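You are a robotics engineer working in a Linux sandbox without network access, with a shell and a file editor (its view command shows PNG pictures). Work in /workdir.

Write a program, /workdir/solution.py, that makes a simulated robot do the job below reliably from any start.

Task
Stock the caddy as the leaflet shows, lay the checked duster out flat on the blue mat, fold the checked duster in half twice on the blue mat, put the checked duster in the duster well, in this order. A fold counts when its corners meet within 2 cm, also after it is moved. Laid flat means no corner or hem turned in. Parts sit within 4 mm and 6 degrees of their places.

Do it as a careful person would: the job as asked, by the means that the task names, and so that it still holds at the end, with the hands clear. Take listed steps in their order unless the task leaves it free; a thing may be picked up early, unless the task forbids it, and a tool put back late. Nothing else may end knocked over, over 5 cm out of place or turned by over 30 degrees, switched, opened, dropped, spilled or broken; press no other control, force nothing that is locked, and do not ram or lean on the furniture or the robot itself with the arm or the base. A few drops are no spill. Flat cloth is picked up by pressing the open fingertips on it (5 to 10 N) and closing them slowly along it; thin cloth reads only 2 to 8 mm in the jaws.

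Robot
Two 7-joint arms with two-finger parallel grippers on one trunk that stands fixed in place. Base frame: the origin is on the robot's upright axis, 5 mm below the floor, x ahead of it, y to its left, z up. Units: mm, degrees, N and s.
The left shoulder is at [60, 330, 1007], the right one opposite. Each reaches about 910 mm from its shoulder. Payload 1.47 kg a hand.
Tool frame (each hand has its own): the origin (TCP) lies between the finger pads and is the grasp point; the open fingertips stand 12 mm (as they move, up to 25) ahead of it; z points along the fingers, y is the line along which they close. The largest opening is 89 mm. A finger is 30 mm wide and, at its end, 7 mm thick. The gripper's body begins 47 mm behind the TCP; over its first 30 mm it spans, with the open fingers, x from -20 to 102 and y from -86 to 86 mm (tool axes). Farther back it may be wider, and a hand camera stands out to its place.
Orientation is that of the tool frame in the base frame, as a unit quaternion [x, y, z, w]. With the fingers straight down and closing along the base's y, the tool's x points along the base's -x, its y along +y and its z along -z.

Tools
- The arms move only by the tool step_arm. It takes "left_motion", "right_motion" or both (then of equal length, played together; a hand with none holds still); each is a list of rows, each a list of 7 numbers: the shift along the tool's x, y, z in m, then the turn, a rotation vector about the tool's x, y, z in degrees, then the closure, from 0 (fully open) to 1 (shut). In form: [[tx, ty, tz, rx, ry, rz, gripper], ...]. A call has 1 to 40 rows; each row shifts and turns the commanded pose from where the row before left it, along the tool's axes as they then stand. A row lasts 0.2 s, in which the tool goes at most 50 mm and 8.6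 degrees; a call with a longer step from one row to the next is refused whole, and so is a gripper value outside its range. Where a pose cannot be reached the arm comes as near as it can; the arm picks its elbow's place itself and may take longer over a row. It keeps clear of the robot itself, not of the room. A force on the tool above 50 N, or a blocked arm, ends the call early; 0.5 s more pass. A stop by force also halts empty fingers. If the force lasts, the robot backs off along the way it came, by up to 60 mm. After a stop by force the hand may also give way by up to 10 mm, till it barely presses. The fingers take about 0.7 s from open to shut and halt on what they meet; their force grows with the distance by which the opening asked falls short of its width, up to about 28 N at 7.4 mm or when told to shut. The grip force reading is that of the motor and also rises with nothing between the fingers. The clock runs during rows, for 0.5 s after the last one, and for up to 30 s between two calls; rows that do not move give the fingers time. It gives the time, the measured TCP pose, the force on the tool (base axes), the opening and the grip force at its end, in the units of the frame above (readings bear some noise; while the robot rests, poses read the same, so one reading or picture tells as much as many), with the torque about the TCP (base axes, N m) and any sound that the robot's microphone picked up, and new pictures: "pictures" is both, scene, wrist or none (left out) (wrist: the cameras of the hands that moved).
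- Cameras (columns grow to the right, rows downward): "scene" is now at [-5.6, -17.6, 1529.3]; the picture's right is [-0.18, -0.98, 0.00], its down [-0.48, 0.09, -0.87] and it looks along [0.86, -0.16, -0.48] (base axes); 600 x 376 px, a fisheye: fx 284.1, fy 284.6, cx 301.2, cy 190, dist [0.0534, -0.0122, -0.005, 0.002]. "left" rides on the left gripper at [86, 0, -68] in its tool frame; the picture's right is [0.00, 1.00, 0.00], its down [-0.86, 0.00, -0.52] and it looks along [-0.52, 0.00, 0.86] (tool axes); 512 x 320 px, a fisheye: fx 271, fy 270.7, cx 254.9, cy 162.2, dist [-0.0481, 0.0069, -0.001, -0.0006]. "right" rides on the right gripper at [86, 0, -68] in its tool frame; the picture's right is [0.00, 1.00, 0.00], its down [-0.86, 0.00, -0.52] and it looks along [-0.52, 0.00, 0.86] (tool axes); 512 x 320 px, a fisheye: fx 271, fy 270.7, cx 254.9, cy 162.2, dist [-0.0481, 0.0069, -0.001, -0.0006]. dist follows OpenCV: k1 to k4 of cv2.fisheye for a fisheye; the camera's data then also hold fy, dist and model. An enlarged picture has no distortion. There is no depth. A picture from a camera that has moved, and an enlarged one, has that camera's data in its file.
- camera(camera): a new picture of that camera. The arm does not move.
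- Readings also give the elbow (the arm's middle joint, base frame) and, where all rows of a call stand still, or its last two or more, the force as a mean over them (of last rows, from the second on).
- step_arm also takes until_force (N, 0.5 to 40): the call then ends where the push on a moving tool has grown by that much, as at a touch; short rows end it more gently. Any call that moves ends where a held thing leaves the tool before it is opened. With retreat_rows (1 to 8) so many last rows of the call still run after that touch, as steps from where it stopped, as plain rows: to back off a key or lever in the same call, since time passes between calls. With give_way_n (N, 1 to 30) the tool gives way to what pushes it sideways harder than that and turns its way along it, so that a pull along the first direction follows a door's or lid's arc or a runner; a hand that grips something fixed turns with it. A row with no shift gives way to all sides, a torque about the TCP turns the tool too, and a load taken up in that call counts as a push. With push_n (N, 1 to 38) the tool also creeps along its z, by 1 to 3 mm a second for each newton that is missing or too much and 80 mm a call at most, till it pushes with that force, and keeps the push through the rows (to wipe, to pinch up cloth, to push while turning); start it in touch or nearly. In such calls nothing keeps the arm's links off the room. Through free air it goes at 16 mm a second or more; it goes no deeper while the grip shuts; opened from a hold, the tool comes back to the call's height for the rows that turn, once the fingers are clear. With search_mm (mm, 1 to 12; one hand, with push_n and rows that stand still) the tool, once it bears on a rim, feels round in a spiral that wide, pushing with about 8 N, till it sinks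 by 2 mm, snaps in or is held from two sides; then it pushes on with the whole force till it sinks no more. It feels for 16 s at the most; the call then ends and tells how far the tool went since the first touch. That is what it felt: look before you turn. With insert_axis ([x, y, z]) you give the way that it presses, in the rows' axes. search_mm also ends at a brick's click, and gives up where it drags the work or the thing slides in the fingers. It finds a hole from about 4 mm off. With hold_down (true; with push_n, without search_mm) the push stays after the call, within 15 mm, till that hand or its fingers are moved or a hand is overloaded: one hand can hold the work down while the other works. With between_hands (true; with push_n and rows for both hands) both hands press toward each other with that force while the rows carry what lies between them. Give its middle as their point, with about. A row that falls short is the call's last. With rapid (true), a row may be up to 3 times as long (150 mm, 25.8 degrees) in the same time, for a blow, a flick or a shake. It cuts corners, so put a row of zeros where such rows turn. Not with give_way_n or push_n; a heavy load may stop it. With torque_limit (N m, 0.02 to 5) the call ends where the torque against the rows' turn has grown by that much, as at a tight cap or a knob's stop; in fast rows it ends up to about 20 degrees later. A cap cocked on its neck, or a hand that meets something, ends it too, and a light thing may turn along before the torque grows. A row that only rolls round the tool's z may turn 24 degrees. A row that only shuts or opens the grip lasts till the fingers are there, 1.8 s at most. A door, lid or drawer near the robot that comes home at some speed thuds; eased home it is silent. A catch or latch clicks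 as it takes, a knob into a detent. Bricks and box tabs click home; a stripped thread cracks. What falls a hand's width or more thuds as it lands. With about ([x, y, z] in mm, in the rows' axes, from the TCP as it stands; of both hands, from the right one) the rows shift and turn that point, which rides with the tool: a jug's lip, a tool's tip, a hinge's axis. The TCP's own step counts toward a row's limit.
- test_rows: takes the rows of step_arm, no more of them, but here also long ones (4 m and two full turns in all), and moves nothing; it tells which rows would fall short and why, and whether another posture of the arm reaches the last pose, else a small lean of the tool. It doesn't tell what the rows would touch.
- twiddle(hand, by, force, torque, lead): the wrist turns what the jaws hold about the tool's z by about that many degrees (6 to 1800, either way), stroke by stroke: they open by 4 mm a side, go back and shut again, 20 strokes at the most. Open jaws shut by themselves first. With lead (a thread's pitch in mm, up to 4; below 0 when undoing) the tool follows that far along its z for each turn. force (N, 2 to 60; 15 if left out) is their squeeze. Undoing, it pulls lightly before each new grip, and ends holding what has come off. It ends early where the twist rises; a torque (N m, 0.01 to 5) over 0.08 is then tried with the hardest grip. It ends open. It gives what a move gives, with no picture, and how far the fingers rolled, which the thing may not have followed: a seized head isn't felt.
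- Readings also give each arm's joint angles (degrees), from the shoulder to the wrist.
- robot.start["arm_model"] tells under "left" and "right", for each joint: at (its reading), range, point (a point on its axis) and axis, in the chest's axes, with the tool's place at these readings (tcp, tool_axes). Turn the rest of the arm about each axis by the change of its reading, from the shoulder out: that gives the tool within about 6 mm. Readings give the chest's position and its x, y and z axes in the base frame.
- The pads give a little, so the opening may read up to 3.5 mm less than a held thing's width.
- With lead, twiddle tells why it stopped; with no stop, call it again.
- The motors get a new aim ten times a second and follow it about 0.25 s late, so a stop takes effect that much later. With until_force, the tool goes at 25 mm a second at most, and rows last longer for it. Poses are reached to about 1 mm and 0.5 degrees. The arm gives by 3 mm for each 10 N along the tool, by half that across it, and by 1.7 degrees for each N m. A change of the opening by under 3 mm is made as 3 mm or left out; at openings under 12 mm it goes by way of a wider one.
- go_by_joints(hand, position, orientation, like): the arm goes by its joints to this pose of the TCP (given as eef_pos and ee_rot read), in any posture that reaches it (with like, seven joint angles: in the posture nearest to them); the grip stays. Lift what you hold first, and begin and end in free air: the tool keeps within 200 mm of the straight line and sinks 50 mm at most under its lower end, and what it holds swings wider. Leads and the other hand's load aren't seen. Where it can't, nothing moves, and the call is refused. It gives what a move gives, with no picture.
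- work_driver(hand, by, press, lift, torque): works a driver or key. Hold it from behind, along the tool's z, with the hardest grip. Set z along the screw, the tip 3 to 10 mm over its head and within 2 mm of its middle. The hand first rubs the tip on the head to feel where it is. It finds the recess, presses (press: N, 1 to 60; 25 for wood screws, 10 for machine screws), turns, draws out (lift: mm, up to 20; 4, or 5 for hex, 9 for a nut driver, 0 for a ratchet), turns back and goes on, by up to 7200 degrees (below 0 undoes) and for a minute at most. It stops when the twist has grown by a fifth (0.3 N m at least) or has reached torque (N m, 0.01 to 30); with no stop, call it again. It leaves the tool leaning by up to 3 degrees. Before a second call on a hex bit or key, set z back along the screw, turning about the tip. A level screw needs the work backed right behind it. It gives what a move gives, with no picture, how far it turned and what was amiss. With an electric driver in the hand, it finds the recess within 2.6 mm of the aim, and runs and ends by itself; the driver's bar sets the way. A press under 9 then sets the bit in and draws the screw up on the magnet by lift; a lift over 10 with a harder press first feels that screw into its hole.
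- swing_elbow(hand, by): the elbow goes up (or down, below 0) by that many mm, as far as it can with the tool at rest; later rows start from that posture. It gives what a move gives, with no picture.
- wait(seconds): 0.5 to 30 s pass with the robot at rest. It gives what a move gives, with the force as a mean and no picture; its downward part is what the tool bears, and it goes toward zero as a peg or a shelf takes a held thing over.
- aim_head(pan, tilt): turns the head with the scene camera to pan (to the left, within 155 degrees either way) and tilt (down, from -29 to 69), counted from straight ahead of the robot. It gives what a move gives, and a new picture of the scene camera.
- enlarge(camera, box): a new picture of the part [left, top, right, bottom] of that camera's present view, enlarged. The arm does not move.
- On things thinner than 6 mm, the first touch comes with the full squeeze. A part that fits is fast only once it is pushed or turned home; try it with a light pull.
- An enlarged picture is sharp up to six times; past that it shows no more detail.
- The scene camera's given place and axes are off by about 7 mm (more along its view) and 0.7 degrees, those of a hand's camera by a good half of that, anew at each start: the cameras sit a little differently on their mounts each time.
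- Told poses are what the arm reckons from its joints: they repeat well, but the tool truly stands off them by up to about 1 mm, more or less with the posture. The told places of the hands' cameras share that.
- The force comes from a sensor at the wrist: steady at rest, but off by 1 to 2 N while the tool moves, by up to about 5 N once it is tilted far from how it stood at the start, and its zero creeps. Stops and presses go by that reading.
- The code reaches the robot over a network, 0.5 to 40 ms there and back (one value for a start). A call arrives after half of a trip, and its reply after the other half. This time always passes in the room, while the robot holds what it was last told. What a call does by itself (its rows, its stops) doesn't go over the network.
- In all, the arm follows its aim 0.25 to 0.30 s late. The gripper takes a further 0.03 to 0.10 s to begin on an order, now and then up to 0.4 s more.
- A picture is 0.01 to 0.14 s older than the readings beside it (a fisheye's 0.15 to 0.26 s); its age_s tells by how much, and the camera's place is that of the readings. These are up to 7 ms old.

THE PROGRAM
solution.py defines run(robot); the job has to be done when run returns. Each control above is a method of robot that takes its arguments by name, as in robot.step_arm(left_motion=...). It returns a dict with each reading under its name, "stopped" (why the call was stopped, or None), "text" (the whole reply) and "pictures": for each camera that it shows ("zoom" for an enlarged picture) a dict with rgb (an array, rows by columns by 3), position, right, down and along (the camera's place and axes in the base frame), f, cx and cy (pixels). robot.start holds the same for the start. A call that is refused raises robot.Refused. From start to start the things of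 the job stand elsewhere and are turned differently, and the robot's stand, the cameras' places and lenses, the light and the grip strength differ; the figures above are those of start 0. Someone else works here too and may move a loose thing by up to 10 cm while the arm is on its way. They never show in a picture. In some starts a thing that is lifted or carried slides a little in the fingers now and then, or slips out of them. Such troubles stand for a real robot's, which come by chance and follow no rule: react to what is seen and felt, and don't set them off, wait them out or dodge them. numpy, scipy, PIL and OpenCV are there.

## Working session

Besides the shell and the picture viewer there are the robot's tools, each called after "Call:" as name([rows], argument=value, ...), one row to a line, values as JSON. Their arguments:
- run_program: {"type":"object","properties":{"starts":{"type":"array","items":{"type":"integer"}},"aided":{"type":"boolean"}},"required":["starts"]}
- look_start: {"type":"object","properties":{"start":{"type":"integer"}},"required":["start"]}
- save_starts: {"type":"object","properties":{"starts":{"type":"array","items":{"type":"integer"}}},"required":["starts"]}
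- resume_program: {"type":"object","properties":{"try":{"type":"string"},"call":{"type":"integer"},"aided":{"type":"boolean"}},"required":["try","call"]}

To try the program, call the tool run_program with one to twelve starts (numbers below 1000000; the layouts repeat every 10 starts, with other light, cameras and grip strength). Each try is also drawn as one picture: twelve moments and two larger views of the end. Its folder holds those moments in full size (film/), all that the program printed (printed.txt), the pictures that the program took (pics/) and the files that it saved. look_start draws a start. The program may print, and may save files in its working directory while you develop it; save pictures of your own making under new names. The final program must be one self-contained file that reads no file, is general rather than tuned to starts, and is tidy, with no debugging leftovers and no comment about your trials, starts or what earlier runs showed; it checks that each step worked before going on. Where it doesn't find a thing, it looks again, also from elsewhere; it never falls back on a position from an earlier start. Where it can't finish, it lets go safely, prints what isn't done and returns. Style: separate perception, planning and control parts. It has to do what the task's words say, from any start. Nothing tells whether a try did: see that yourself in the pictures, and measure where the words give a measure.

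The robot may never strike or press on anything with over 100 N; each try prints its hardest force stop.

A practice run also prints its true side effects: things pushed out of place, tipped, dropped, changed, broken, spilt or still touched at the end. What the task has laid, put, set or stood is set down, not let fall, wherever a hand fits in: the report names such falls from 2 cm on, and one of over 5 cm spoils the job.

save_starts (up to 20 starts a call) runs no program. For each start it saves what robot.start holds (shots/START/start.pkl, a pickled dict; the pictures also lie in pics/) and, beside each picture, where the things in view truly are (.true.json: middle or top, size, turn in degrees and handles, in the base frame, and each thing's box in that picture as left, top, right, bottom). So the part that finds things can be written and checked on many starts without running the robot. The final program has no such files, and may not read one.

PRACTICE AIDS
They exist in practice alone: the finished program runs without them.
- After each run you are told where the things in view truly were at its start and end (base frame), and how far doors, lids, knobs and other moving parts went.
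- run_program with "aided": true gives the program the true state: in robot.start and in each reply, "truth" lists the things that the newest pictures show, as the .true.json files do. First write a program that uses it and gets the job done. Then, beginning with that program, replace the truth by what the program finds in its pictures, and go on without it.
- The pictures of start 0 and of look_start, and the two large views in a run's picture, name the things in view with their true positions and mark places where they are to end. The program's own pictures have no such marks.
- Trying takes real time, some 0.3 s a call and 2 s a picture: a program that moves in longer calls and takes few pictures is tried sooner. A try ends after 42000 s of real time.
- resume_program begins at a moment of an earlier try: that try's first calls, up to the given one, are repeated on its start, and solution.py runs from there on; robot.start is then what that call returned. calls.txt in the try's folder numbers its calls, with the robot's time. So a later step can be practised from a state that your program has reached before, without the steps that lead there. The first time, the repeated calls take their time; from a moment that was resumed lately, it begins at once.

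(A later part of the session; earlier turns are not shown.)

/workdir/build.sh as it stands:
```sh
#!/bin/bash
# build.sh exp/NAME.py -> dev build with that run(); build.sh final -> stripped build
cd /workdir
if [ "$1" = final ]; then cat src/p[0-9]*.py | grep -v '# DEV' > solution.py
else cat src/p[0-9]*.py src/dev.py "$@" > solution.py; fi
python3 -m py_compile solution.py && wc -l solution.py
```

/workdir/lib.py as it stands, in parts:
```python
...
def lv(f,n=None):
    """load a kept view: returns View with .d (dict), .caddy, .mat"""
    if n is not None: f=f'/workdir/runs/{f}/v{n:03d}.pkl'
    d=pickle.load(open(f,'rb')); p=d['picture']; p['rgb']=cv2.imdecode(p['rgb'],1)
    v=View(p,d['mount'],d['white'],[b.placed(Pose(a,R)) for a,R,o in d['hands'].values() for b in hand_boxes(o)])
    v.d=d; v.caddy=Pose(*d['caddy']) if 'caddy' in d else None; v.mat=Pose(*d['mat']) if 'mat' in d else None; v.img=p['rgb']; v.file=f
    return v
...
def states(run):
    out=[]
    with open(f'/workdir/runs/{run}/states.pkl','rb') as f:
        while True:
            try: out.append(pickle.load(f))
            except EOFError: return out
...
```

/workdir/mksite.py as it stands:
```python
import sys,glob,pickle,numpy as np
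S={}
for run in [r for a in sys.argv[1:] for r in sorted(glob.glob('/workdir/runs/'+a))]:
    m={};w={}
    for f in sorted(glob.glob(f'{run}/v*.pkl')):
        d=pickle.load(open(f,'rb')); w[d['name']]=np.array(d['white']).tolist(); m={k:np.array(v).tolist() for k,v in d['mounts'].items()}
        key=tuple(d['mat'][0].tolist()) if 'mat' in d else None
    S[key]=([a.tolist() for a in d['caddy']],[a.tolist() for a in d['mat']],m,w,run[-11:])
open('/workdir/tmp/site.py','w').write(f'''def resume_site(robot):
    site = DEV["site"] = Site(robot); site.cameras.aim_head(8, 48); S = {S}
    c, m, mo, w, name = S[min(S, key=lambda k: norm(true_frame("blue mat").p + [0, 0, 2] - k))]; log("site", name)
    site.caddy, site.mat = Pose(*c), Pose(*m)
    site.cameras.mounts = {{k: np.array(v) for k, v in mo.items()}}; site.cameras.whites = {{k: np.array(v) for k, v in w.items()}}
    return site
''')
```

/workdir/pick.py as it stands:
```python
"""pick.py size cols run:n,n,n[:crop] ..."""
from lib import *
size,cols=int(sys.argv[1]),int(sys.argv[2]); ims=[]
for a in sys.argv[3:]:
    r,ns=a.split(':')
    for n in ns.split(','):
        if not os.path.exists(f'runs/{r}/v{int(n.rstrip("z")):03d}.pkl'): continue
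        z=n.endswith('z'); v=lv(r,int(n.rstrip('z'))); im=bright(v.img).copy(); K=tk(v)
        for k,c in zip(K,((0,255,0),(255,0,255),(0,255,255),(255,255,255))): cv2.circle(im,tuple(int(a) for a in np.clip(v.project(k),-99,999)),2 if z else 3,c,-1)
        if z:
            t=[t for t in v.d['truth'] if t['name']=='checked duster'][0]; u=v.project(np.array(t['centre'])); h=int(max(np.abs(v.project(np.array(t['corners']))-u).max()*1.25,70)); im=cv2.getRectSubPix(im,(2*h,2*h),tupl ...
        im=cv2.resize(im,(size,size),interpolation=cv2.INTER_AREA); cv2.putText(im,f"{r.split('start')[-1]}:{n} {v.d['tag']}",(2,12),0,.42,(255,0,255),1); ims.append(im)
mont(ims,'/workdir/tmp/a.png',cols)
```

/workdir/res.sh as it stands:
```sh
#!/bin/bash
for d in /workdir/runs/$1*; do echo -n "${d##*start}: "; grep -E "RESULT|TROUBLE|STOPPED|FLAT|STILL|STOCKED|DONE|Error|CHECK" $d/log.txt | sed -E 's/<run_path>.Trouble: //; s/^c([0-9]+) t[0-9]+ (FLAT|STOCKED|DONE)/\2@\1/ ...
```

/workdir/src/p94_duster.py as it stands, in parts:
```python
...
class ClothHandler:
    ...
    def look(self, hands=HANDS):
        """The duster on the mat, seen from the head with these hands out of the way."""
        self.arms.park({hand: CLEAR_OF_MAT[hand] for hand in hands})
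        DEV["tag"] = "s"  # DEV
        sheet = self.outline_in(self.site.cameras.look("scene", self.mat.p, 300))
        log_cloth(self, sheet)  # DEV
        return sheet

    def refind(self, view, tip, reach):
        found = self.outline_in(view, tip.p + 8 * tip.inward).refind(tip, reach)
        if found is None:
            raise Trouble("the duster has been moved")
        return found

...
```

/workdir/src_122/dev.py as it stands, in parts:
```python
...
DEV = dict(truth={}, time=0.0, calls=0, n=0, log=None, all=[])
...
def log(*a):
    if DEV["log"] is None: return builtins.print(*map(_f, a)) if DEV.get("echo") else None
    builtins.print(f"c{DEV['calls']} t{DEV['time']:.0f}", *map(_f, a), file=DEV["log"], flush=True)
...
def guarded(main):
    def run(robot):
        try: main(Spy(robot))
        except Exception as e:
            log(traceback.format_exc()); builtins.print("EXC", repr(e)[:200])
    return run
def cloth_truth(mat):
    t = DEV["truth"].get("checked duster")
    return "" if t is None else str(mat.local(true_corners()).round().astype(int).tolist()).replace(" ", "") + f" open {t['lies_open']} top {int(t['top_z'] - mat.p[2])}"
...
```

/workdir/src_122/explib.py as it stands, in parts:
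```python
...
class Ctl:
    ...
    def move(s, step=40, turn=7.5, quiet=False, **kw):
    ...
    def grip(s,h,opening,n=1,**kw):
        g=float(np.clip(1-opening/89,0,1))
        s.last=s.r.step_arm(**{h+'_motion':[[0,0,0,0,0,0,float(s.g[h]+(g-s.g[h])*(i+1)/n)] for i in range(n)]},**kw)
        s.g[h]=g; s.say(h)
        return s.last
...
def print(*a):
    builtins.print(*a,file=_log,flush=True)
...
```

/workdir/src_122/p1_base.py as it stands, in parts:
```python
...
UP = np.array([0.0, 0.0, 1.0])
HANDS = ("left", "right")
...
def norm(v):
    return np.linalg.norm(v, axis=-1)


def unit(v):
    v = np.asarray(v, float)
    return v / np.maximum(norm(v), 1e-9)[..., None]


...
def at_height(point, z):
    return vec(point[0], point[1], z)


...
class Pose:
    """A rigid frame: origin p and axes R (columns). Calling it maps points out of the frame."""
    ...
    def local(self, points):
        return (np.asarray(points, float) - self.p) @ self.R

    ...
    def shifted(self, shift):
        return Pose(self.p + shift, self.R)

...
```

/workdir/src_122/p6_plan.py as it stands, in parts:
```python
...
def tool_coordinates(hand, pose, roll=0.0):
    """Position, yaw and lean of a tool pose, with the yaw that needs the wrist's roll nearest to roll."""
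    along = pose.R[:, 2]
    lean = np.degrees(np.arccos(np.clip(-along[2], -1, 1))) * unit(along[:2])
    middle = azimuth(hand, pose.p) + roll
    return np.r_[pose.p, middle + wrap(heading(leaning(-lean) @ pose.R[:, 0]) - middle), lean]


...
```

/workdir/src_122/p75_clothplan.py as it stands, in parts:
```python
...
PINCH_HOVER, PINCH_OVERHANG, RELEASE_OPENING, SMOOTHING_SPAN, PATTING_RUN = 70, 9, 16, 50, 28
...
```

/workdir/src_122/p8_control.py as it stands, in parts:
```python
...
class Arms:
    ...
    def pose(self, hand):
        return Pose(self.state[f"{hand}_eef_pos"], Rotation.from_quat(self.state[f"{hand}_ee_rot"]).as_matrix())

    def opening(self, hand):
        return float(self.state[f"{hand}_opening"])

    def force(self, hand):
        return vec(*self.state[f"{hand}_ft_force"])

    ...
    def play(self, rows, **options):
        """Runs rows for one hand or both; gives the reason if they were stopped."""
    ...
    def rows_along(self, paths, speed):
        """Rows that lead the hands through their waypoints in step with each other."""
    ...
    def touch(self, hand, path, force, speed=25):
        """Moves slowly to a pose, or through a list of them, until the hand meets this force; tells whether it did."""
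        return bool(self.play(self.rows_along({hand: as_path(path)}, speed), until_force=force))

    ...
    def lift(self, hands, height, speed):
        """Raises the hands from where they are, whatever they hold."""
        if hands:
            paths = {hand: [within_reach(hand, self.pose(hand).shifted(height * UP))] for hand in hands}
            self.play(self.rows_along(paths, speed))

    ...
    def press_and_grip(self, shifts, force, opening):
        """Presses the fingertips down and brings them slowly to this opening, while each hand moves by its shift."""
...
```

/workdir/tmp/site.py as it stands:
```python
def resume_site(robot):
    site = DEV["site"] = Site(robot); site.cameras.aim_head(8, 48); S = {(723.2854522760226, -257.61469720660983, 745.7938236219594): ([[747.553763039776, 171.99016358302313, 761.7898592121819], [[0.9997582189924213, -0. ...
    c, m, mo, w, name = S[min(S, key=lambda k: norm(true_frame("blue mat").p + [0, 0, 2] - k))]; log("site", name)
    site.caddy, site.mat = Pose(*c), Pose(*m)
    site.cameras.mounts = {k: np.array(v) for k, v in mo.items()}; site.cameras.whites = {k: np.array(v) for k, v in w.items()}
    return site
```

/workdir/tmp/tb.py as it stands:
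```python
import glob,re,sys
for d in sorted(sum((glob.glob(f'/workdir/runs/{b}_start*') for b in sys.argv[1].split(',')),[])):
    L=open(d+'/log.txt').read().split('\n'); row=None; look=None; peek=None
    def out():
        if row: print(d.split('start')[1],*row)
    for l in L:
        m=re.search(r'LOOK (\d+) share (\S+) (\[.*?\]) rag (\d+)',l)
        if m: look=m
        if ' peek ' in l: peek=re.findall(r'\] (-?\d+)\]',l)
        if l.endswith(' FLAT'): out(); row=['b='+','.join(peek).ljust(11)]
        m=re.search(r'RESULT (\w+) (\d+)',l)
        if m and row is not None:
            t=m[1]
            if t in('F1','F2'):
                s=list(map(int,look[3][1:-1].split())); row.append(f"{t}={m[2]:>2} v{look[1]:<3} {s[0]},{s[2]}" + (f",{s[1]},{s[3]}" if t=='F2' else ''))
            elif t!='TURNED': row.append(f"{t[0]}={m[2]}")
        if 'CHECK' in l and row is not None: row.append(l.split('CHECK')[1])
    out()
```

```bash
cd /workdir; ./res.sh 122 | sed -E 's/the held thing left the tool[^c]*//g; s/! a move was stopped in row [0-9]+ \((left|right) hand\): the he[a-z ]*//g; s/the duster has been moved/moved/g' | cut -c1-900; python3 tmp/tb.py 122
```

```text
200: STOCKED@125 c251 ! the left hand fell short of its aim c381 ! moved c387 ! the duster was not found c392 ! the duster was not found c397 ! the duster was not found c402 ! the duster was not found c407 ! the duster was not found c412 ! the duster was not found c413 !! the duster was not found c418 ! the duster was not found c423 ! the duster was not found c428 ! the duster was not found c433 ! the duster was not found c438 ! the duster was not found c443 ! the duster was not found c448 ! the duster was not found c449 !! the duster was not found c454 ! the duster was not found c459 ! the duster was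 not found c464 ! the duster was not found c469 ! the duster was not found c474 ! the duster was not found c479 ! the duster was not found c484 ! the duster was not found c485 !! the duster was not found c490 ! the duster was not found c495 ! the duster was not found c500 ! the duster was no
201: STOCKED@127 FLAT@262 F1=7 T=7 F2=11 c384 CHECK -0.10 3 0 P=13 WELL=14 DONE@427 
202: c69 STOP (left hand): c69 STOCKED@142 c439 ! moved c598 STOP (right hand): c863 ! moved c909 !! the duster does not lie flat c943 ! moved c1067 ! moved c1215 ! moved FLAT@1325 F1=21 T=21 c1429 ! the fingers did not catch the hem c1487 ! the fingers did not catch the hem c1546 ! the fingers did not catch the hem c1561 !! the duster's corners could not be taken c1791 ! moved c2143 ! moved FLAT@2176 F1=14 T=14 F2=16 c2308 CHECK 1.00 6 1 P=16 WELL=16 DONE@2352 
203: STOCKED@126 c203 ! the left hand fell short of its aim c336 ! moved c385 ! moved c524 ! moved FLAT@888 F1=18 T=17 F2=19 c1010 CHECK 0.10 14 -1 c1010 !! the duster's corners do not meet c1025 ! the hands cannot get there c1249 ! moved c1287 STOP (left hand): c1287 1408 STOP (right hand): c1408 ! a move was stopped in row 27 (right hand): the h FLAT@1533 F1=19 T=18 F2=31 c1654 CHECK 0.20 7 -7 P=35 WELL=32 DONE@1697 
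204: STOCKED@129 c144 ! the hands cannot get there c181 ! the duster was not found c186 ! the duster was not found c191 ! the duster was not found c196 ! the duster was not found c201 ! the duster was not found c206 ! the duster was not found c211 ! the duster was not found c212 !! the duster was not found c217 ! the duster was not found c222 ! the duster was not found c227 ! the duster was not found c232 ! the duster was not found c237 ! the duster was not found c242 ! the duster was not found c247 ! the duster was not found c248 !! the duster was not found c253 ! the duster was not found c258 ! the duster was not found c263 ! the duster was not found c268 ! the duster was not found c273 ! the duster was not found c278 ! the duster was not found c283 ! the duster was not found c284 !! the duster was not found c289 ! the duster was not found c294 ! the duster was not found c299 ! the dus
205: STOCKED@125 FLAT@395 F1=12 T=12 F2=14 c518 CHECK -0.30 3 2 P=12 WELL=12 DONE@561 
206: STOCKED@136 c195 STOP (left hand): c511 CHECK 0.40 4 0 P=22 WELL=18 DONE@555 
207: c102 ! the board rubber is not between the fingers STOCKED@140 FLAT@426 F1=14 T=13 F2=20 c547 CHECK 0.10 6 -4 P=13 WELL=12 DONE@591 
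208: c34 STOP (left hand): c34 STOCKED@165 FLAT@515 F1=6 T=6 F2=10 c646 CHECK 0.20 2 2 P=12 WELL=17 DONE@691 
209: c152 STOP (left hand): it sank and bears again, or is he c153 ! the chalk holder sits askew in the jaws STOCKED@232 FLAT@390 F1=7 T=7 F2=9 c521 CHECK 0.00 2 1 P=9 WELL=11 DONE@565 
211: c99 STOP (left hand): c99 STOCKED@139 FLAT@337 F1=14 T=13 F2=18 c467 CHECK 0.60 6 0 P=18 WELL=24 DONE@511 
214: STOCKED@128 c340 ! moved FLAT@440 F1=18 T=18 F2=21 c562 CHECK 0.80 5 2 P=21 WELL=22 DONE@605 
201 b=10,4,9,5    F1= 7 v80  151,151 F2=11 v94  158,138,145,145  -0.10 3 0 P=13 W=14
202 b=-2,0,12,15  F1=21 v278 139,136
202 b=5,10,2,-1   F1=14 v458 147,143 F2=16 v472 147,160,145,150  1.00 6 1 P=16 W=16
203 b=6,11,9,13   F1=18 v199 145,147 F2=19 v213 150,148,148,157  0.10 14 -1
203 b=2,3,6,9     F1=19 v326 148,145 F2=31 v340 151,140,147,145  0.20 7 -7 P=35 W=32
205 b=12,10,14,12 F1=12 v99  135,146 F2=14 v113 153,148,148,146  -0.30 3 2 P=12 W=12
206 b=17,1,9,1    F1=15 v105 136,146 F2=22 v119 144,141,141,146  0.40 4 0 P=22 W=18
207 b=5,6,17,8    F1=14 v119 145,145 F2=20 v133 156,132,148,147  0.10 6 -4 P=13 W=12
208 b=-2,7,5,4    F1= 6 v134 148,140 F2=10 v148 145,147,142,152  0.20 2 2 P=12 W=17
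209 b=4,9,-3,3    F1= 7 v116 149,150 F2= 9 v130 139,150,147,151  0.00 2 1 P=9 W=11
211 b=7,10,8,8    F1=14 v100 148,141 F2=18 v114 141,147,143,144  0.60 6 0 P=18 W=24
214 b=5,6,7,2     F1=18 v120 150,151 F2=21 v134 149,143,143,148  0.80 5 2 P=21 W=22
```

```bash
cd /workdir && sed -n '/STOCKED/,$p' runs/122_start204/log.txt | grep -v "pair" | cut -c1-210 | head -24; echo; sed -n '/STOCKED/,$p' runs/122_start200/log.txt | grep -v "pair" | cut -c1-200 | grep -B16 -m1 "was not found"
```

```text
c129 t265 STOCKED
c131 t268 LOOK 45 share 0.32 [148 174 127 236] rag 17 | [[43,24,1],[-33,-7,16],[103,-144,1],[95,19,6]] open 0.29 top 56
c131 t268 foot 190.00 115 215.00
c133 t269 LOOK 46 share 0.32 [149 174 126 236] rag 17 | [[43,24,1],[-33,-7,16],[103,-144,1],[95,19,6]] open 0.29 top 56
c140 t282 gather 47 [[right [4.2 0.4] [72.  0.  0.] 37 4.50]] [[-1.5  0.4  7.8]]
c144 t293 LOOK 48 share 0.26 [ 85 229 114 203] rag 14 | [[-7,-66,4],[-62,-59,88],[-41,57,1],[-20,-7,1]] open 0.23 top 106
c144 t293 TROUBLE <run_path>.Trouble: the hands cannot get there
c152 t308 LOOK 49 share 0.33 [249 141 198 134] rag 38 | [[94,-106,1],[77,-26,1],[-2,-4,1],[51,-135,1]] open 0.29 top 60
c159 t321 gather 50 [[right [ -48.3 -128.7] [-62.   0.   0.] 37 3.60]] [[-1.4 -1.1  7.6]]
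c163 t330 LOOK 51 share 0.35 [157 217 155 175] rag 23 | [[-50,5,1],[-33,114,13],[-88,-101,4],[-57,-64,1]] open 0.29 top 109
c170 t344 gather 52 [[left [-45.6  84.2] [ 9. 12.  2.] 37 2.40]] [[-0.1  1.5  6.4]]
c172 t354 width 234.44 [ 0.6  1.4 -0.9] [2.40 3.60]
c174 t360    down 53 [[-82,57,4],[107,182,16],[-40,-13,2],[51,-79,1]] open 0.37 top 34
c179 t369 LOOK 54 share 0.00 [0 0 0 0] rag 0 | [[57,-362,-712],[-37,-448,-739],[-201,-265,-701],[-36,-126,-739]] open 0.55 top -700
c181 t371 TROUBLE <run_path>.Trouble: the duster was not found
c184 t374 LOOK 56 share 0.00 [0 0 0 0] rag 0 | [[57,-362,-712],[-37,-448,-739],[-201,-265,-701],[-36,-126,-739]] open 0.55 top -700
c186 t376 TROUBLE <run_path>.Trouble: the duster was not found
c189 t379 LOOK 58 share 0.00 [0 0 0 0] rag 0 | [[57,-362,-712],[-37,-448,-739],[-201,-265,-701],[-36,-126,-739]] open 0.55 top -700
c191 t381 TROUBLE <run_path>.Trouble: the duster was not found
c194 t384 LOOK 60 share 0.00 [0 0 0 0] rag 0 | [[57,-362,-712],[-37,-448,-739],[-201,-265,-701],[-36,-126,-739]] open 0.55 top -700
c196 t386 TROUBLE <run_path>.Trouble: the duster was not found
c199 t388 LOOK 62 share 0.00 [0 0 0 0] rag 0 | [[57,-362,-712],[-37,-448,-739],[-201,-265,-701],[-36,-126,-739]] open 0.55 top -700
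c201 t391 TROUBLE <run_path>.Trouble: the duster was not found
c204 t394 LOOK 64 share 0.00 [0 0 0 0] rag 0 | [[57,-362,-712],[-37,-448,-739],[-201,-265,-701],[-36,-126,-739]] open 0.55 top -700

c306 t653 gather 73 [[left [-57.8 120.4] [-6. 20. -2.] 37 2.50]] [[0.  4.  7.1]]
c308 t661 width 218.32 [-0.1  1.5 -0.2] [2.50 2.50]
c310 t667    down 74 [[-169,187,7],[88,188,8],[76,8,3],[-73,-12,1]] open 0.66 top 27
c315 t674 LOOK 75 share 0.71 [239 214 293 222] rag 18 | [[-170,188,6],[92,193,1],[74,10,3],[-73,-12,1]] open 0.67 top 28
c322 t689 gather 76 [[left [ 73.1 186.7] [-48.  30. -33.] 37 2.00]] [[1.5 1.3 6.9]]
c327 t697 gather 77 [[right [-159.9  170.8] [36.  0.  0.] 28 1.50]] [[-1.2  0.8  6.6]]
c329 t705 width 264.93 [-0.2  1.2 -0.1] [2.00 1.50]
c331 t712    down 78 [[85,-60,13],[76,192,6],[-179,225,1],[-179,-46,1]] open 0.9 top 34
c335 t720    off left [ 600.  400. 1080.   -0.    0.    0.] 3.04 0.53 72.63 [-6.90 14.50 -0.70 80.20 0.30 85.40 -8.10] []
c336 t720 LOOK 79 share 1.00 [280 292 296 281] rag 11 | [[91,-65,10],[82,189,8],[-176,225,1],[-179,-46,1]] open 0.93 top 18
c344 t732 peek 83 [[[-176.  -54.] 15] [[ 86. -59.] 13] [[ 90. 202.] 19] [[-177.  223.] 9]]
c350 t746 smooth 83 [[right [-172.3  -50.9] [-44.  -2.  -3.] 0 50.00]] [[-0.3  0.3  4.5]]
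c364 t777 smooth 84 [[right [ 83.  -55.7] [45. 14.  9.] 0 49.50]] [[-1.1  0.8  4.8]]
c378 t807 smooth 85 [[left [ 85.9 198.5] [-46.  31. -26.] 0 49.20]] [[0.4 0.4 3.6]]
c381 t812 TROUBLE <run_path>.Trouble: the duster has been moved
c385 t820 LOOK 87 share 0.00 [0 0 0 0] rag 0 | [[-87,690,12],[-86,760,18],[-137,690,22],[-179,567,12]] open 0.28 top 95
c387 t822 TROUBLE <run_path>.Trouble: the duster was not found
```

```bash
cd /workdir && python3 pick.py 380 4 122_start204:50,51,53,54 122_start200:85,86,87,88 >/dev/null 2>&1; python3 - <<'E'
from lib import *
for r,a,b,h in (('122_start204',170,180,'right'),('122_start200',375,387,'left')):
    M=lv(r,50).mat
    for s in states(r):
        if a<=s['call']<=b:
            P=Pose(s[h+'_eef_pos'],Rotation.from_quat(s[h+'_ee_rot']).as_matrix())
            print(s['call'],M.local(P.p).round(),tool_coordinates(h,P)[3:].round(),s[h+'_opening'],s[h+'_grip_force'],s[h+'_ft_force'])
E
```

```text
170 [-60. -61. 110.] [-30.   0.  -0.] 3.6 7.6 [0.6, -0.2, -0.4]
171 [-84.  33. 340.] [44.  9. 17.] 3.6 8.0 [0.6, -0.5, -0.9]
172 [-84. -66. 339.] [44.  9. 17.] 3.6 8.3 [0.6, 1.4, -0.9]
173 [ 90. -36.  32.] [45.  8.  0.] 3.6 8.0 [0.3, 0.7, 1.3]
175 [ 90. -37.  32.] [45.  8.  0.] 15.6 0.1 [0.7, -0.2, 0.9]
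176 [ 85. -38.  63.] [45.  8.  0.] 15.6 0.0 [0.8, -0.3, -1.1]
177 [ 84. -38. 213.] [45. 12.  1.] 15.6 0.4 [0.9, -0.3, -0.7]
178 [-167. -420.  353.] [-0.  0.  0.] 15.6 0.0 [0.8, -0.3, -0.4]
180 [-166. -420.  353.] [-0. -0. -0.] 15.6 0.1 [0.6, -0.6, -0.7]
375 [ 63. 185.  35.] [-46.  30. -26.] 0.0 22.7 [0.7, 0.4, 0.4]
376 [ 63. 185.  30.] [-46.  31. -26.] 0.0 22.4 [0.6, 0.0, 1.0]
377 [ 81. 203.  24.] [-46.  31. -26.] 50.5 0.1 [0.4, 0.4, 3.6]
378 [ 81. 203.  35.] [-46.  31. -26.] 49.2 0.1 [0.7, 0.2, 0.3]
379 [ 81. 203. 186.] [-46.  31. -26.] 49.2 0.1 [0.8, 0.6, 0.2]
380 [-107.  660.  334.] [ 0. -0. -0.] 49.2 0.0 [0.6, 0.4, -0.2]
382 [-107.  661.  334.] [-0. -0. -0.] 49.2 0.1 [0.5, 0.5, -0.1]
383 [-107.  661.  334.] [-0. -0. -0.] 30.0 0.1 [0.5, 0.5, 0.1]
384 [-107.  659.  335.] [ 0. -0.  0.] 30.0 0.0 [0.6, 0.4, 0.2]
386 [-164.  861.  355.] [-0.  0.  0.] 30.0 0.1 [0.4, 0.4, 0.3]
```

View /workdir/tmp/a.png

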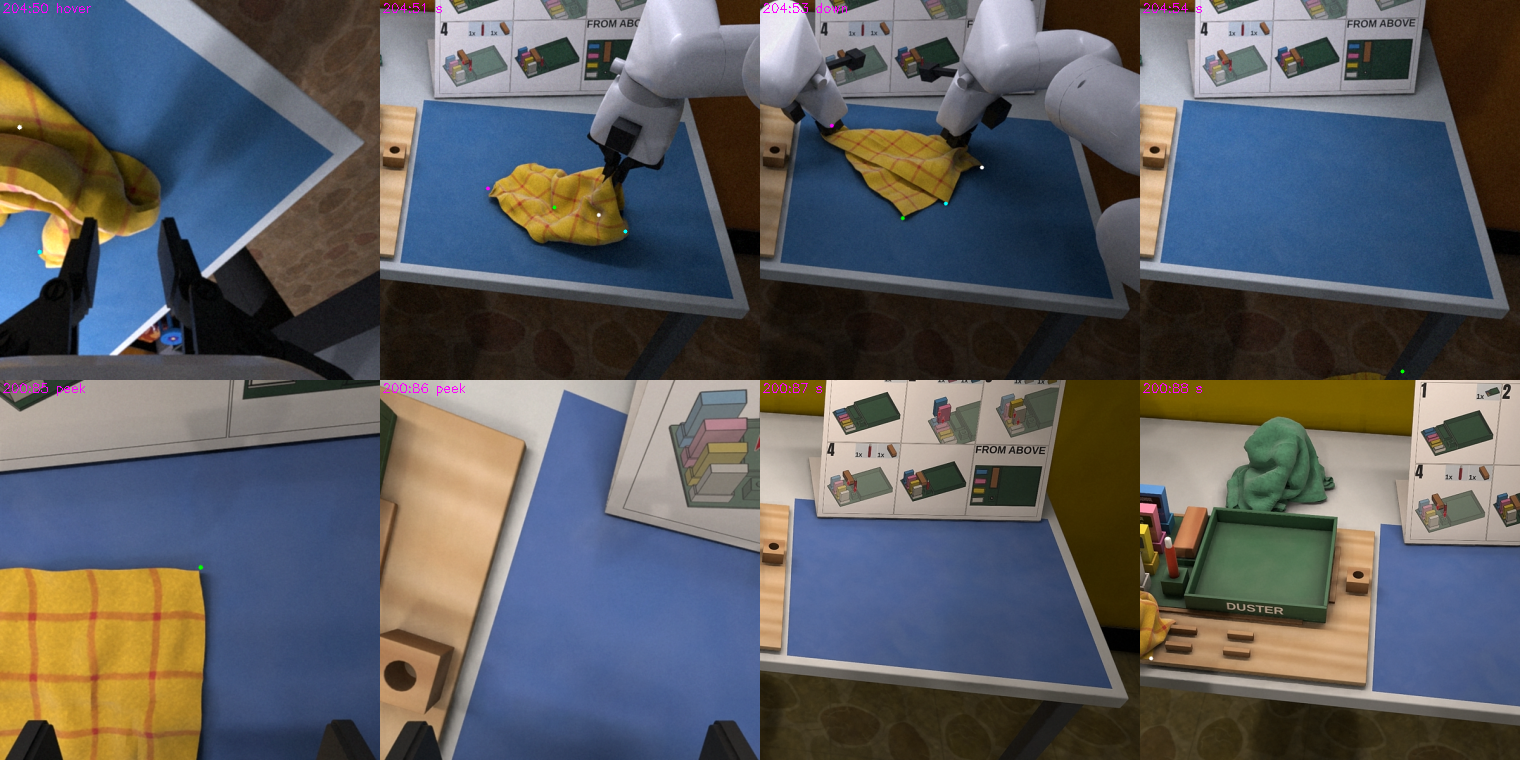

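```bash
cd /workdir && cat > tmp/mv.py <<'E'
import glob,re,sys,numpy as np
ns=0
for d in sorted(sum((glob.glob(f'/workdir/runs/{b}_start*') for b in '104,109,120,122'.split(',')),[])):
    K=None; sm=[]; moved=False
    for l in open(d+'/log.txt'):
        if ' smooth ' in l: sm.append(re.sub(r'\s+',' ',l.split('[[',1)[1].split(' 0 4')[0].split(' 0 5')[0])); ns+=1
        if ' gather ' in l or ' slid ' in l: K=None
        if 'has been moved' in l: moved=l.split()[0]
        m=re.search(r'LOOK (\d+) share (\S+) .*\| (\[\[.*\]\])',l)
        if m:
            N=np.array(eval(m[3]))
            if K is not None and (moved or sm and np.abs(N-K).max(1).min()>8): print(d[-3:],moved,'v',m[1],m[2],sm[-1:] ,np.linalg.norm(N-K,axis=1).round().astype(int).tolist())
            K=N; sm=[]; moved=False
print(ns)
E
python3 tmp/mv.py; python3 mksite.py '122_start204' >/dev/null; cat > exp/g5.py <<'E'
def main(robot):
    site = resume_site(robot); A = site.arms; A.closure.update(left=1.0, right=1.0)
    def shot(t):
        DEV["tag"] = t; p = A.pose('right')([0, 0, 25]); site.cameras.look('right', p, 70); site.cameras.look('scene', p, 130); log(t, A.opening('right'), A.force('right'), cloth_truth(site.mat))
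    A.grip(dict.fromkeys(HANDS, RELEASE_OPENING))
    A.play(A.rows_along({hand: [A.pose(hand) * Pose(-32 * UP)] for hand in HANDS}, 50)); shot("back")
    A.lift(HANDS, 150, 200); shot("up")
    A.grip({'right': 50}); shot("50")
    A.grip({'right': 89}); shot("89")
run = guarded(main)
E
./build.sh tmp/site.py exp/g5.py
```

```text
110 False v 68 1.03 ['right [ 84.9 181.4] [-29. 30. -12.]'] [15, 20, 13, 12]
114 c290 v 72 1.00 ['right [-153.4 212. ] [42. -8. -3.]'] [32, 43, 31, 32]
119 c366 v 93 1.03 ['left [ 93.2 154.6] [-40. 18. -10.]'] [40, 36, 26, 45]
132 c262 v 75 0.96 ['left [120.7 190.8] [-30. 33. -15.]'] [38, 45, 59, 56]
137 c538 v 120 1.04 ['left [ 99.6 179.1] [-42. 20. -13.]'] [29, 40, 24, 23]
137 c573 v 127 0.82 ['left [133.2 208.3] [-42. 23. -16.]'] [125, 62, 70, 95]
143 c480 v 107 1.05 ['left [103.2 195.5] [-42. 23. -16.]'] [35, 26, 30, 39]
193 False v 107 0.99 ['right [ 93.5 -55.7] [42. 8. 3.]'] [29, 31, 28, 24]
193 c659 v 134 1.02 ['right [112.8 -67.3] [47. 13. 9.]'] [34, 30, 28, 45]
194 c779 v 171 0.94 ['right [125.7 -94. ] [49. 18. 16.]'] [87, 95, 107, 92]
194 c936 v 204 1.01 ['right [109.9 -65.2] [41. 14. 8.]'] [49, 44, 44, 47]
194 c1140 v 244 0.76 ['right [-157.3 176. ] [47. -3. 2.]'] [112, 119, 101, 102]
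194 c1243 v 262 1.00 ['right [111.5 -48.1] [44. 17. 11.]'] [42, 47, 48, 42]
194 c1265 v 268 0.82 ['right [144.2 -81.7] [44. 23. 17.]'] [111, 76, 104, 108]
194 c1346 v 284 0.90 ['right [121. -46.2] [47. 16. 12.]'] [109, 54, 115, 112]
194 False v 330 1.00 ['left [100.7 184.8] [-44. 23. -17.]'] [19, 29, 23, 21]
195 False v 74 1.03 ['right [-140.6 200.4] [46. -3. 2.]'] [31, 46, 27, 26]
199 False v 77 1.03 ['left [111.5 135.2] [-40. 21. -13.]'] [59, 53, 50, 78]
199 c316 v 83 1.01 ['left [147.9 180.9] [-27. 27. -9.]'] [29, 33, 35, 33]
199 False v 91 0.75 ['left [101.2 146.8] [-41. 17. -10.]'] [125, 93, 128, 78]
199 c763 v 165 0.99 ['right [ 98. -106.1] [53. 17. 17.]'] [127, 110, 90, 108]
199 False v 177 0.81 ['left [114.4 133.1] [-46. 22. -18.]'] [116, 86, 120, 85]
200 c381 v 87 0.00 ['left [ 85.9 198.5] [-46. 31. -26.]'] [776, 595, 467, 613]
202 c439 v 102 0.07 ['left [102.2 182.1] [-43. 26. -19.]'] [432, 334, 177, 287]
202 False v 140 0.99 ['right [-130.3 198.1] [45. -2. 2.]'] [14, 16, 18, 43]
202 c863 v 182 0.00 ['left [114. 187.2] [-42. 29. -21.]'] [568, 450, 328, 360]
202 c1067 v 218 0.96 ['left [127.7 188. ] [-34. 35. -19.]'] [28, 14, 28, 36]
202 c1215 v 244 0.92 ['right [111.4 -49.6] [50. 13. 10.]'] [124, 97, 97, 113]
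202 c1791 v 363 0.68 ['right [107.3 -60.2] [48. 13. 9.]'] [110, 128, 179, 70]
202 c2143 v 435 1.01 ['left [127.4 180.6] [-30. 36. -17.]'] [46, 46, 44, 46]
203 c336 v 81 1.02 ['right [-139.4 -73.9] [-46. -3. -2.]'] [30, 46, 32, 28]
203 c385 v 89 1.04 ['right [ 95.8 157.2] [-31. 22. -9.]'] [29, 16, 9, 38]
203 c524 v 119 1.04 ['right [124.4 -64.3] [54. 15. 14.]'] [25, 50, 22, 24]
203 c1249 v 262 0.49 ['left [107.2 199.2] [-42. 23. -16.]'] [302, 215, 96, 166]
214 c340 v 88 0.89 ['left [110. 198.2] [-47. 22. -18.]'] [125, 110, 92, 73]
331
2885 solution.py
```

Call:
resume_program(try="122_start204", call=174, aided=true)

```text
start 204: the program ran to its end; ended at 368 s after 16 calls; force stops 0; side effects: none; picture: runs/123_start204/film.png
truly, at the start (base frame, mm): chalk carton middle [520.0, 564.0, 801.0], turned 79.0 degrees; chalk carton middle [561.0, 451.0, 801.0], turned -90.0 degrees; chalk carton middle [553.0, 174.0, 801.0], turned 165.0 degrees; chalk carton middle [562.0, 275.0, 801.0], turned -90.0 degrees; board rubber middle [626.0, 75.0, 776.0], turned 177.0 degrees; chalk holder middle [716.0, 105.0, 810.0], turned -90.0 degrees; checked duster middle [763.0, -196.0, 764.0], its own corners [[747.0, -144.0, 748.0], [671.0, -176.0, 763.0], [808.0, -312.0, 748.0], [799.0, -149.0, 753.0]], 29% lying open; blue mat top [705.0, -169.0, 747.0], turned -90.0 degrees; duster well top [735.0, 260.0, 763.0], turned -90.0 degrees; caddy kit board middle [687.0, 331.0, 765.0], turned -90.0 degrees
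truly, at the end (base frame, mm): chalk carton middle [758.0, 475.0, 806.0], turned 90.0 degrees; chalk carton middle [706.0, 474.0, 806.0], turned -90.0 degrees; board rubber middle [779.0, 399.0, 781.0], turned -90.0 degrees; checked duster middle [793.0, -203.0, 767.0], its own corners [[785.0, -278.0, 749.0], [763.0, -47.0, 761.0], [774.0, -286.0, 748.0], [797.0, -268.0, 750.0]], 31% lying open; blue mat top [705.0, -169.0, 747.0], turned -90.0 degrees; duster well top [735.0, 261.0, 763.0], turned -90.0 degrees; blackboard set leaflet middle [1027.0, -139.0, 880.0], turned -80.0 degrees; school t-shirt middle [976.0, 278.0, 783.0], its own corners (two of the hem, then the upper outer ends) [[896.0, 282.0, 749.0], [971.0, 300.0, 749.0], [993.0, 179.0, 748.0], [915.0, 350.0, 750.0]], the middle of its top edge [1068.0, 225.0, 749.0], 17% lying open; blackboard caddy middle [735.0, 332.0, 776.0], turned -90.0 degrees; caddy kit board middle [687.0, 331.0, 765.0], turned -90.0 degrees
```

```bash
cd /workdir; cat runs/123_start204/log.txt | cut -c1-170; python3 pick.py 380 4 123_start204:1,3,5,7,2,4,6,8 >/dev/null 2>&1
```

```text
c3 t361 site 22_start204
c7 t364 back 15.60 [ 0.9 -0.7 -0.6] [[-83,59,5],[97,196,11],[-43,-16,1],[54,-87,1]] open 0.37 top 58
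c10 t365 up 15.60 [ 0.5 -0.3 -0.5] [[83,-110,3],[49,112,14],[89,-93,76],[137,-67,98]] open 0.21 top 207
c13 t367 50 49.50 [ 0.5 -0.4 -0.5] [[81,-110,2],[60,121,14],[69,-118,1],[93,-100,3]] open 0.31 top 81
c16 t368 89 88.80 [ 0.3 -0.6 -0.4] [[81,-110,2],[60,121,14],[69,-118,1],[93,-100,3]] open 0.31 top 81
```

View /workdir/tmp/a.png

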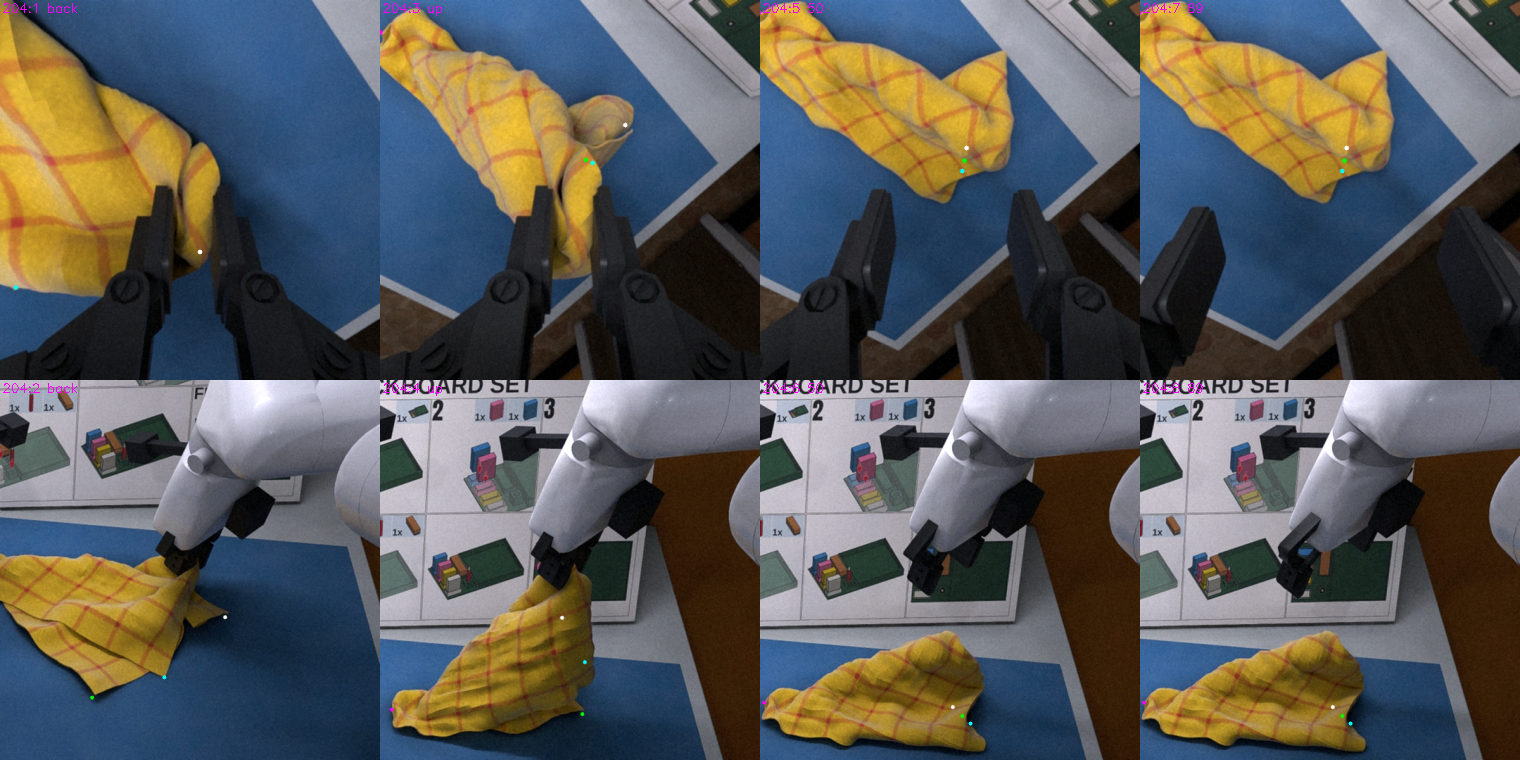

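```bash
cd /workdir && sed -n '/def press_and_grip/,/^class/p' src/p8_control.py; grep -n -A22 "^def fingertip_lead" src/p2_models.py; python3 mksite.py '122_start200' >/dev/null; cat > exp/g5.py <<'E'
def main(robot):
    site = resume_site(robot); A = site.arms; A.closure.update(left=1.0); M = site.mat; h = 'left'
    def shot(t):
        DEV["tag"] = t; p = A.pose(h)([0, 0, 25]); site.cameras.look(h, p, 55); site.cameras.look('scene', p, 70); log(t, A.opening(h), A.force(h), cloth_truth(site.mat))
    A.touch(h, A.pose(h).shifted(-25 * UP), 3, speed=12); shot("touch")
    out = unit(at_height(A.pose(h).R[:, 1], 0)); out *= np.sign(out @ M.R[:, 0])
    A.press_and_grip({h: 25 * out + 1.5 * UP}, 5, 50); shot("open")
    A.lift([h], 14, 60); shot("14")
    A.lift([h], 40, 200); shot("54")
run = guarded(main)
E
./build.sh tmp/site.py exp/g5.py
```

```text
    def press_and_grip(self, shifts, force, opening):
        """Presses the fingertips down and brings them slowly to this opening, while each hand moves by its shift."""
        count, rows = 1 + int(max(abs(self.opening(hand) - opening) for hand in shifts) / 3.5), {}
        for hand, shift in shifts.items():
            step = self.pose(hand).R.T @ shift / count / 1000
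            ramp = np.linspace(self.closure[hand], closure_for(opening), count + 1)[1:]
            rows[hand] = self.still(hand, 4) + [[*step, 0, 0, 0, closure] for closure in ramp]
            self.closure[hand] = ramp[-1]
            rows[hand] += self.still(hand, 2)
        return self.play_pressing(rows, force)


class Cameras:
166:def fingertip_lead(opening):
167-    """How far the fingertips stand ahead of the TCP."""
168-    return float(np.interp(opening, (0, 25, 45, 70, 89), (25, 24.5, 22.5, 18, 12)))
169-
170-
171-def hand_boxes(opening):
172-    """A hand's shape in its tool frame."""
173-    tip, gap, boxes = fingertip_lead(opening), opening / 2, []
174-    for s in (-1, 1):
175-        boxes += [Box.spanning((-15, 15), (s * gap, s * (gap + 11)), (tip - 38, tip), "finger"),
176-                  Box(Pose([0, s * (gap + 22), tip - 62], turn([35 * s, 0, 0])), vec(26, 16, 52), "finger"),
177-                  Box.spanning((-8, 8), (0, s * (gap + 42)), (tip - 95, tip - 77))]
178-    return boxes + [Box.spanning((-23, 23), (-50, 50), (-90, -45)), Box.spanning((-38, 38), (-48, 48), (-250, -90)),
179-                    Box.spanning((-56, -30), (-18, 18), (-117, -75)), Box.spanning((66, 107), (-18, 18), (-97, -57))]
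180-
181-
182-@functools.lru_cache(maxsize=None)
183-def hand_points(opening):
184-    """Points all over a hand's surface in its tool frame, with some room round all but the fingers."""
185-    points = []
186-    for box in hand_boxes(opening):
187-        size, spacing = (box.size, 5) if box.kind == "finger" else (box.size + 10, 10)
188-        grid = np.array(list(itertools.product(*(np.linspace(-1, 1, int(s / spacing) + 2) for s in size))))
2885 solution.py
```

Call:
resume_program(try="122_start200", call=375, aided=true)

```text
start 200: the program ran to its end; ended at 809 s after 15 calls; force stops 0; side effects: none; picture: runs/124_start200/film.png
truly, at the start (base frame, mm): chalk carton middle [568.0, 447.0, 799.0], turned -89.0 degrees; chalk carton middle [570.0, 359.0, 799.0], turned -89.0 degrees; chalk carton middle [572.0, 271.0, 799.0], turned -89.0 degrees; chalk carton middle [574.0, 183.0, 799.0], turned -89.0 degrees; board rubber middle [586.0, -2.0, 774.0], turned 9.0 degrees; chalk holder middle [730.0, 17.0, 808.0], turned -89.0 degrees; checked duster middle [722.0, -270.0, 763.0], its own corners [[716.0, -217.0, 746.0], [643.0, -245.0, 762.0], [757.0, -409.0, 746.0], [777.0, -230.0, 748.0]], 25% lying open; blue mat top [723.0, -257.0, 745.0], turned -89.0 degrees; duster well top [747.0, 172.0, 761.0], turned -89.0 degrees; caddy kit board middle [697.0, 242.0, 763.0], turned -89.0 degrees; blackboard caddy middle [745.0, 243.0, 774.0], turned -89.0 degrees
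truly, at the end (base frame, mm): checked duster middle [695.0, -160.0, 748.0], its own corners [[840.0, -304.0, 752.0], [823.0, -40.0, 779.0], [559.0, -17.0, 746.0], [553.0, -297.0, 746.0]], 94% lying open; blue mat top [723.0, -257.0, 745.0], turned -89.0 degrees; duster well top [747.0, 172.0, 761.0], turned -89.0 degrees; blackboard set leaflet middle [975.0, -256.0, 878.0], turned -83.0 degrees; school t-shirt middle [987.0, 193.0, 781.0], its own corners (two of the hem, then the upper outer ends) [[907.0, 196.0, 747.0], [982.0, 216.0, 747.0], [1006.0, 95.0, 746.0], [925.0, 265.0, 748.0]], the middle of its top edge [1081.0, 142.0, 747.0], 17% lying open; blackboard caddy middle [745.0, 243.0, 774.0], turned -89.0 degrees; caddy kit board middle [697.0, 242.0, 763.0], turned -89.0 degrees
```

```bash
cd /workdir; cat runs/124_start200/log.txt | cut -c1-170; python3 pick.py 380 4 124_start200:1,3,5,7,2,4,6,8 >/dev/null 2>&1
```

```text
c3 t800 site 22_start200
c6 t802 touch 0.00 [0.5 0.3 1.1] [[98,-67,8],[82,189,8],[-176,225,1],[-188,-54,1]] open 0.93 top 10
c9 t806 open 50.80 [-0.5 -0.9  4.2] [[101,-65,7],[105,220,14],[-174,229,1],[-187,-52,1]] open 0.95 top 14
c12 t808 14 50.50 [0.6 0.1 0.2] [[107,-58,7],[109,225,24],[-169,234,1],[-180,-46,1]] open 0.96 top 24
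c15 t809 54 50.50 [ 0.9  0.1 -0.1] [[116,-49,7],[105,216,40],[-158,244,1],[-171,-36,1]] open 0.93 top 40
```

View /workdir/tmp/a.png

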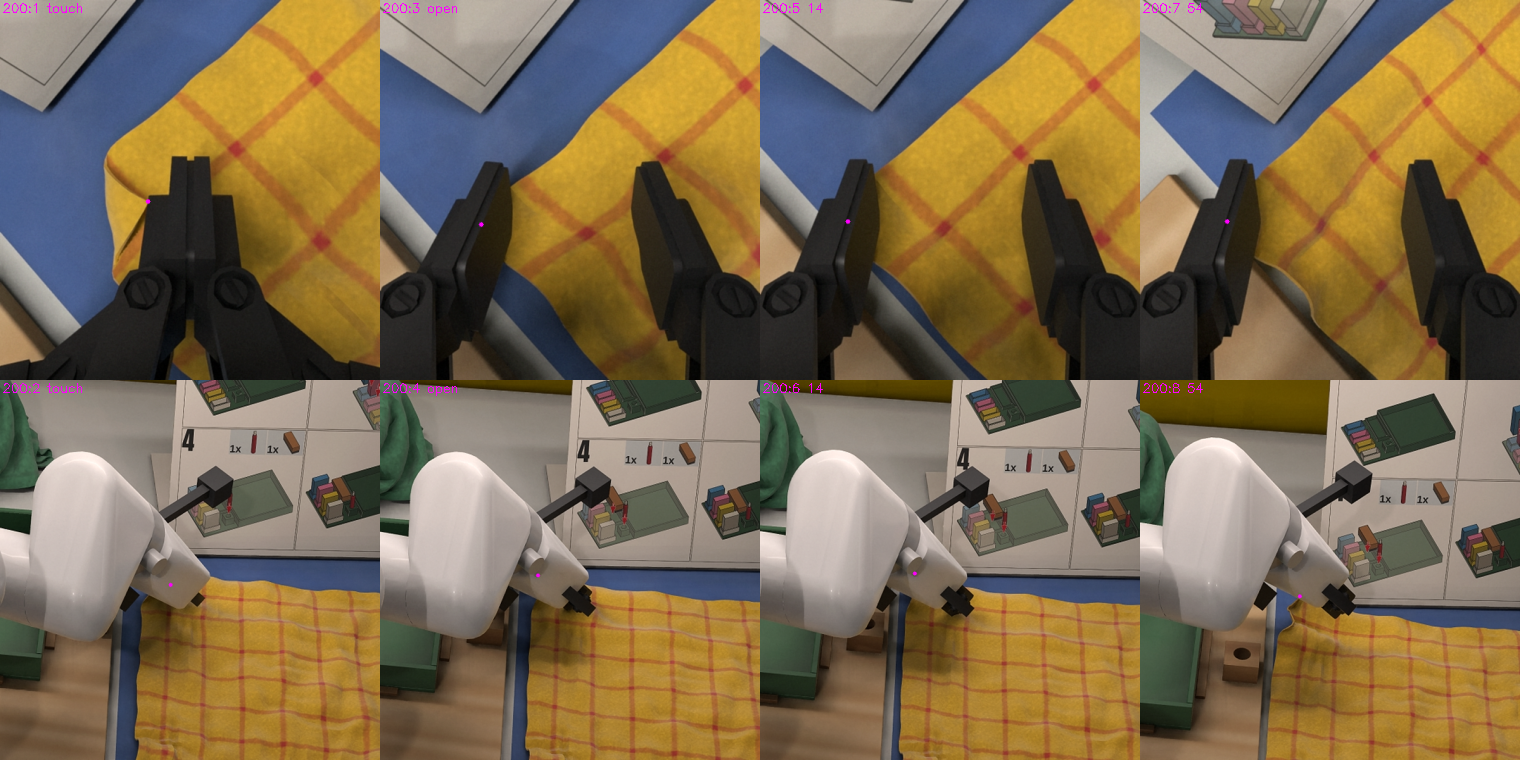

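```bash
cd /workdir && cat > exp/g5.py <<'E'
def main(robot):
    site = resume_site(robot); A = site.arms; A.closure.update(left=1.0); M = site.mat; h = 'left'
    def shot(t):
        DEV["tag"] = t; p = A.pose(h)([0, 0, 25]); site.cameras.look(h, p, 65); log(t, A.opening(h), A.force(h), cloth_truth(site.mat))
    A.touch(h, A.pose(h).shifted(-25 * UP), 3, speed=12)
    out = unit(at_height(A.pose(h).R[:, 1], 0)); out *= np.sign(out @ M.R[:, 0])
    A.press_and_grip({h: 25 * out + 1.5 * UP}, 5, 50); shot("open")
    P = A.pose(h)
    A.move({h: [P.shifted(4 * UP), P.shifted(14 * UP - 15 * out)]}, speed=60, settle=0); shot("14")
    A.lift([h], 40, 200); shot("54")
    A.lift([h], 110, 200); shot("164")
run = guarded(main)
E
./build.sh tmp/site.py exp/g5.py
```

```text
2887 solution.py
```

Call:
resume_program(try="122_start200", call=375, aided=true)

```text
start 200: the program ran to its end; ended at 810 s after 12 calls; force stops 0; side effects: chalk cloth is still touched; picture: runs/125_start200/film.png
truly, at the start (base frame, mm): chalk carton middle [568.0, 447.0, 799.0], turned -89.0 degrees; chalk carton middle [570.0, 359.0, 799.0], turned -89.0 degrees; chalk carton middle [572.0, 271.0, 799.0], turned -89.0 degrees; chalk carton middle [574.0, 183.0, 799.0], turned -89.0 degrees; board rubber middle [586.0, -2.0, 774.0], turned 9.0 degrees; chalk holder middle [730.0, 17.0, 808.0], turned -89.0 degrees; checked duster middle [722.0, -270.0, 763.0], its own corners [[716.0, -217.0, 746.0], [643.0, -245.0, 762.0], [757.0, -409.0, 746.0], [777.0, -230.0, 748.0]], 25% lying open; blue mat top [723.0, -257.0, 745.0], turned -89.0 degrees; duster well top [747.0, 172.0, 761.0], turned -89.0 degrees; caddy kit board middle [697.0, 242.0, 763.0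], turned -89.0 degrees; blackboard caddy middle [745.0, 243.0, 774.0], turned -89.0 degrees
truly, at the end (base frame, mm): chalk carton middle [715.0, 386.0, 804.0], turned -89.0 degrees; board rubber middle [789.0, 310.0, 779.0], turned 91.0 degrees; chalk holder middle [676.0, 308.0, 815.0], turned -59.0 degrees; checked duster middle [725.0, -134.0, 791.0], its own corners [[876.0, -225.0, 749.0], [811.0, -50.0, 910.0], [638.0, 4.0, 757.0], [604.0, -268.0, 746.0]], 68% lying open; blue mat top [723.0, -257.0, 745.0], turned -89.0 degrees; duster well top [747.0, 172.0, 761.0], turned -89.0 degrees; blackboard set leaflet middle [975.0, -256.0, 878.0], turned -83.0 degrees; blackboard caddy middle [745.0, 243.0, 774.0], turned -89.0 degrees; school t-shirt middle [987.0, 193.0, 781.0], its own corners (two of the hem, then the upper outer ends) [[907.0, 196.0, 747.0], [982.0, 216.0, 747.0], [1006.0, 95.0, 746.0], [925.0, 265.0, 748.0]], the middle of its top edge [1081.0, 142.0, 747.0], 17% lying open; caddy kit board middle [697.0, 242.0, 763.0], turned -89.0 degrees
```

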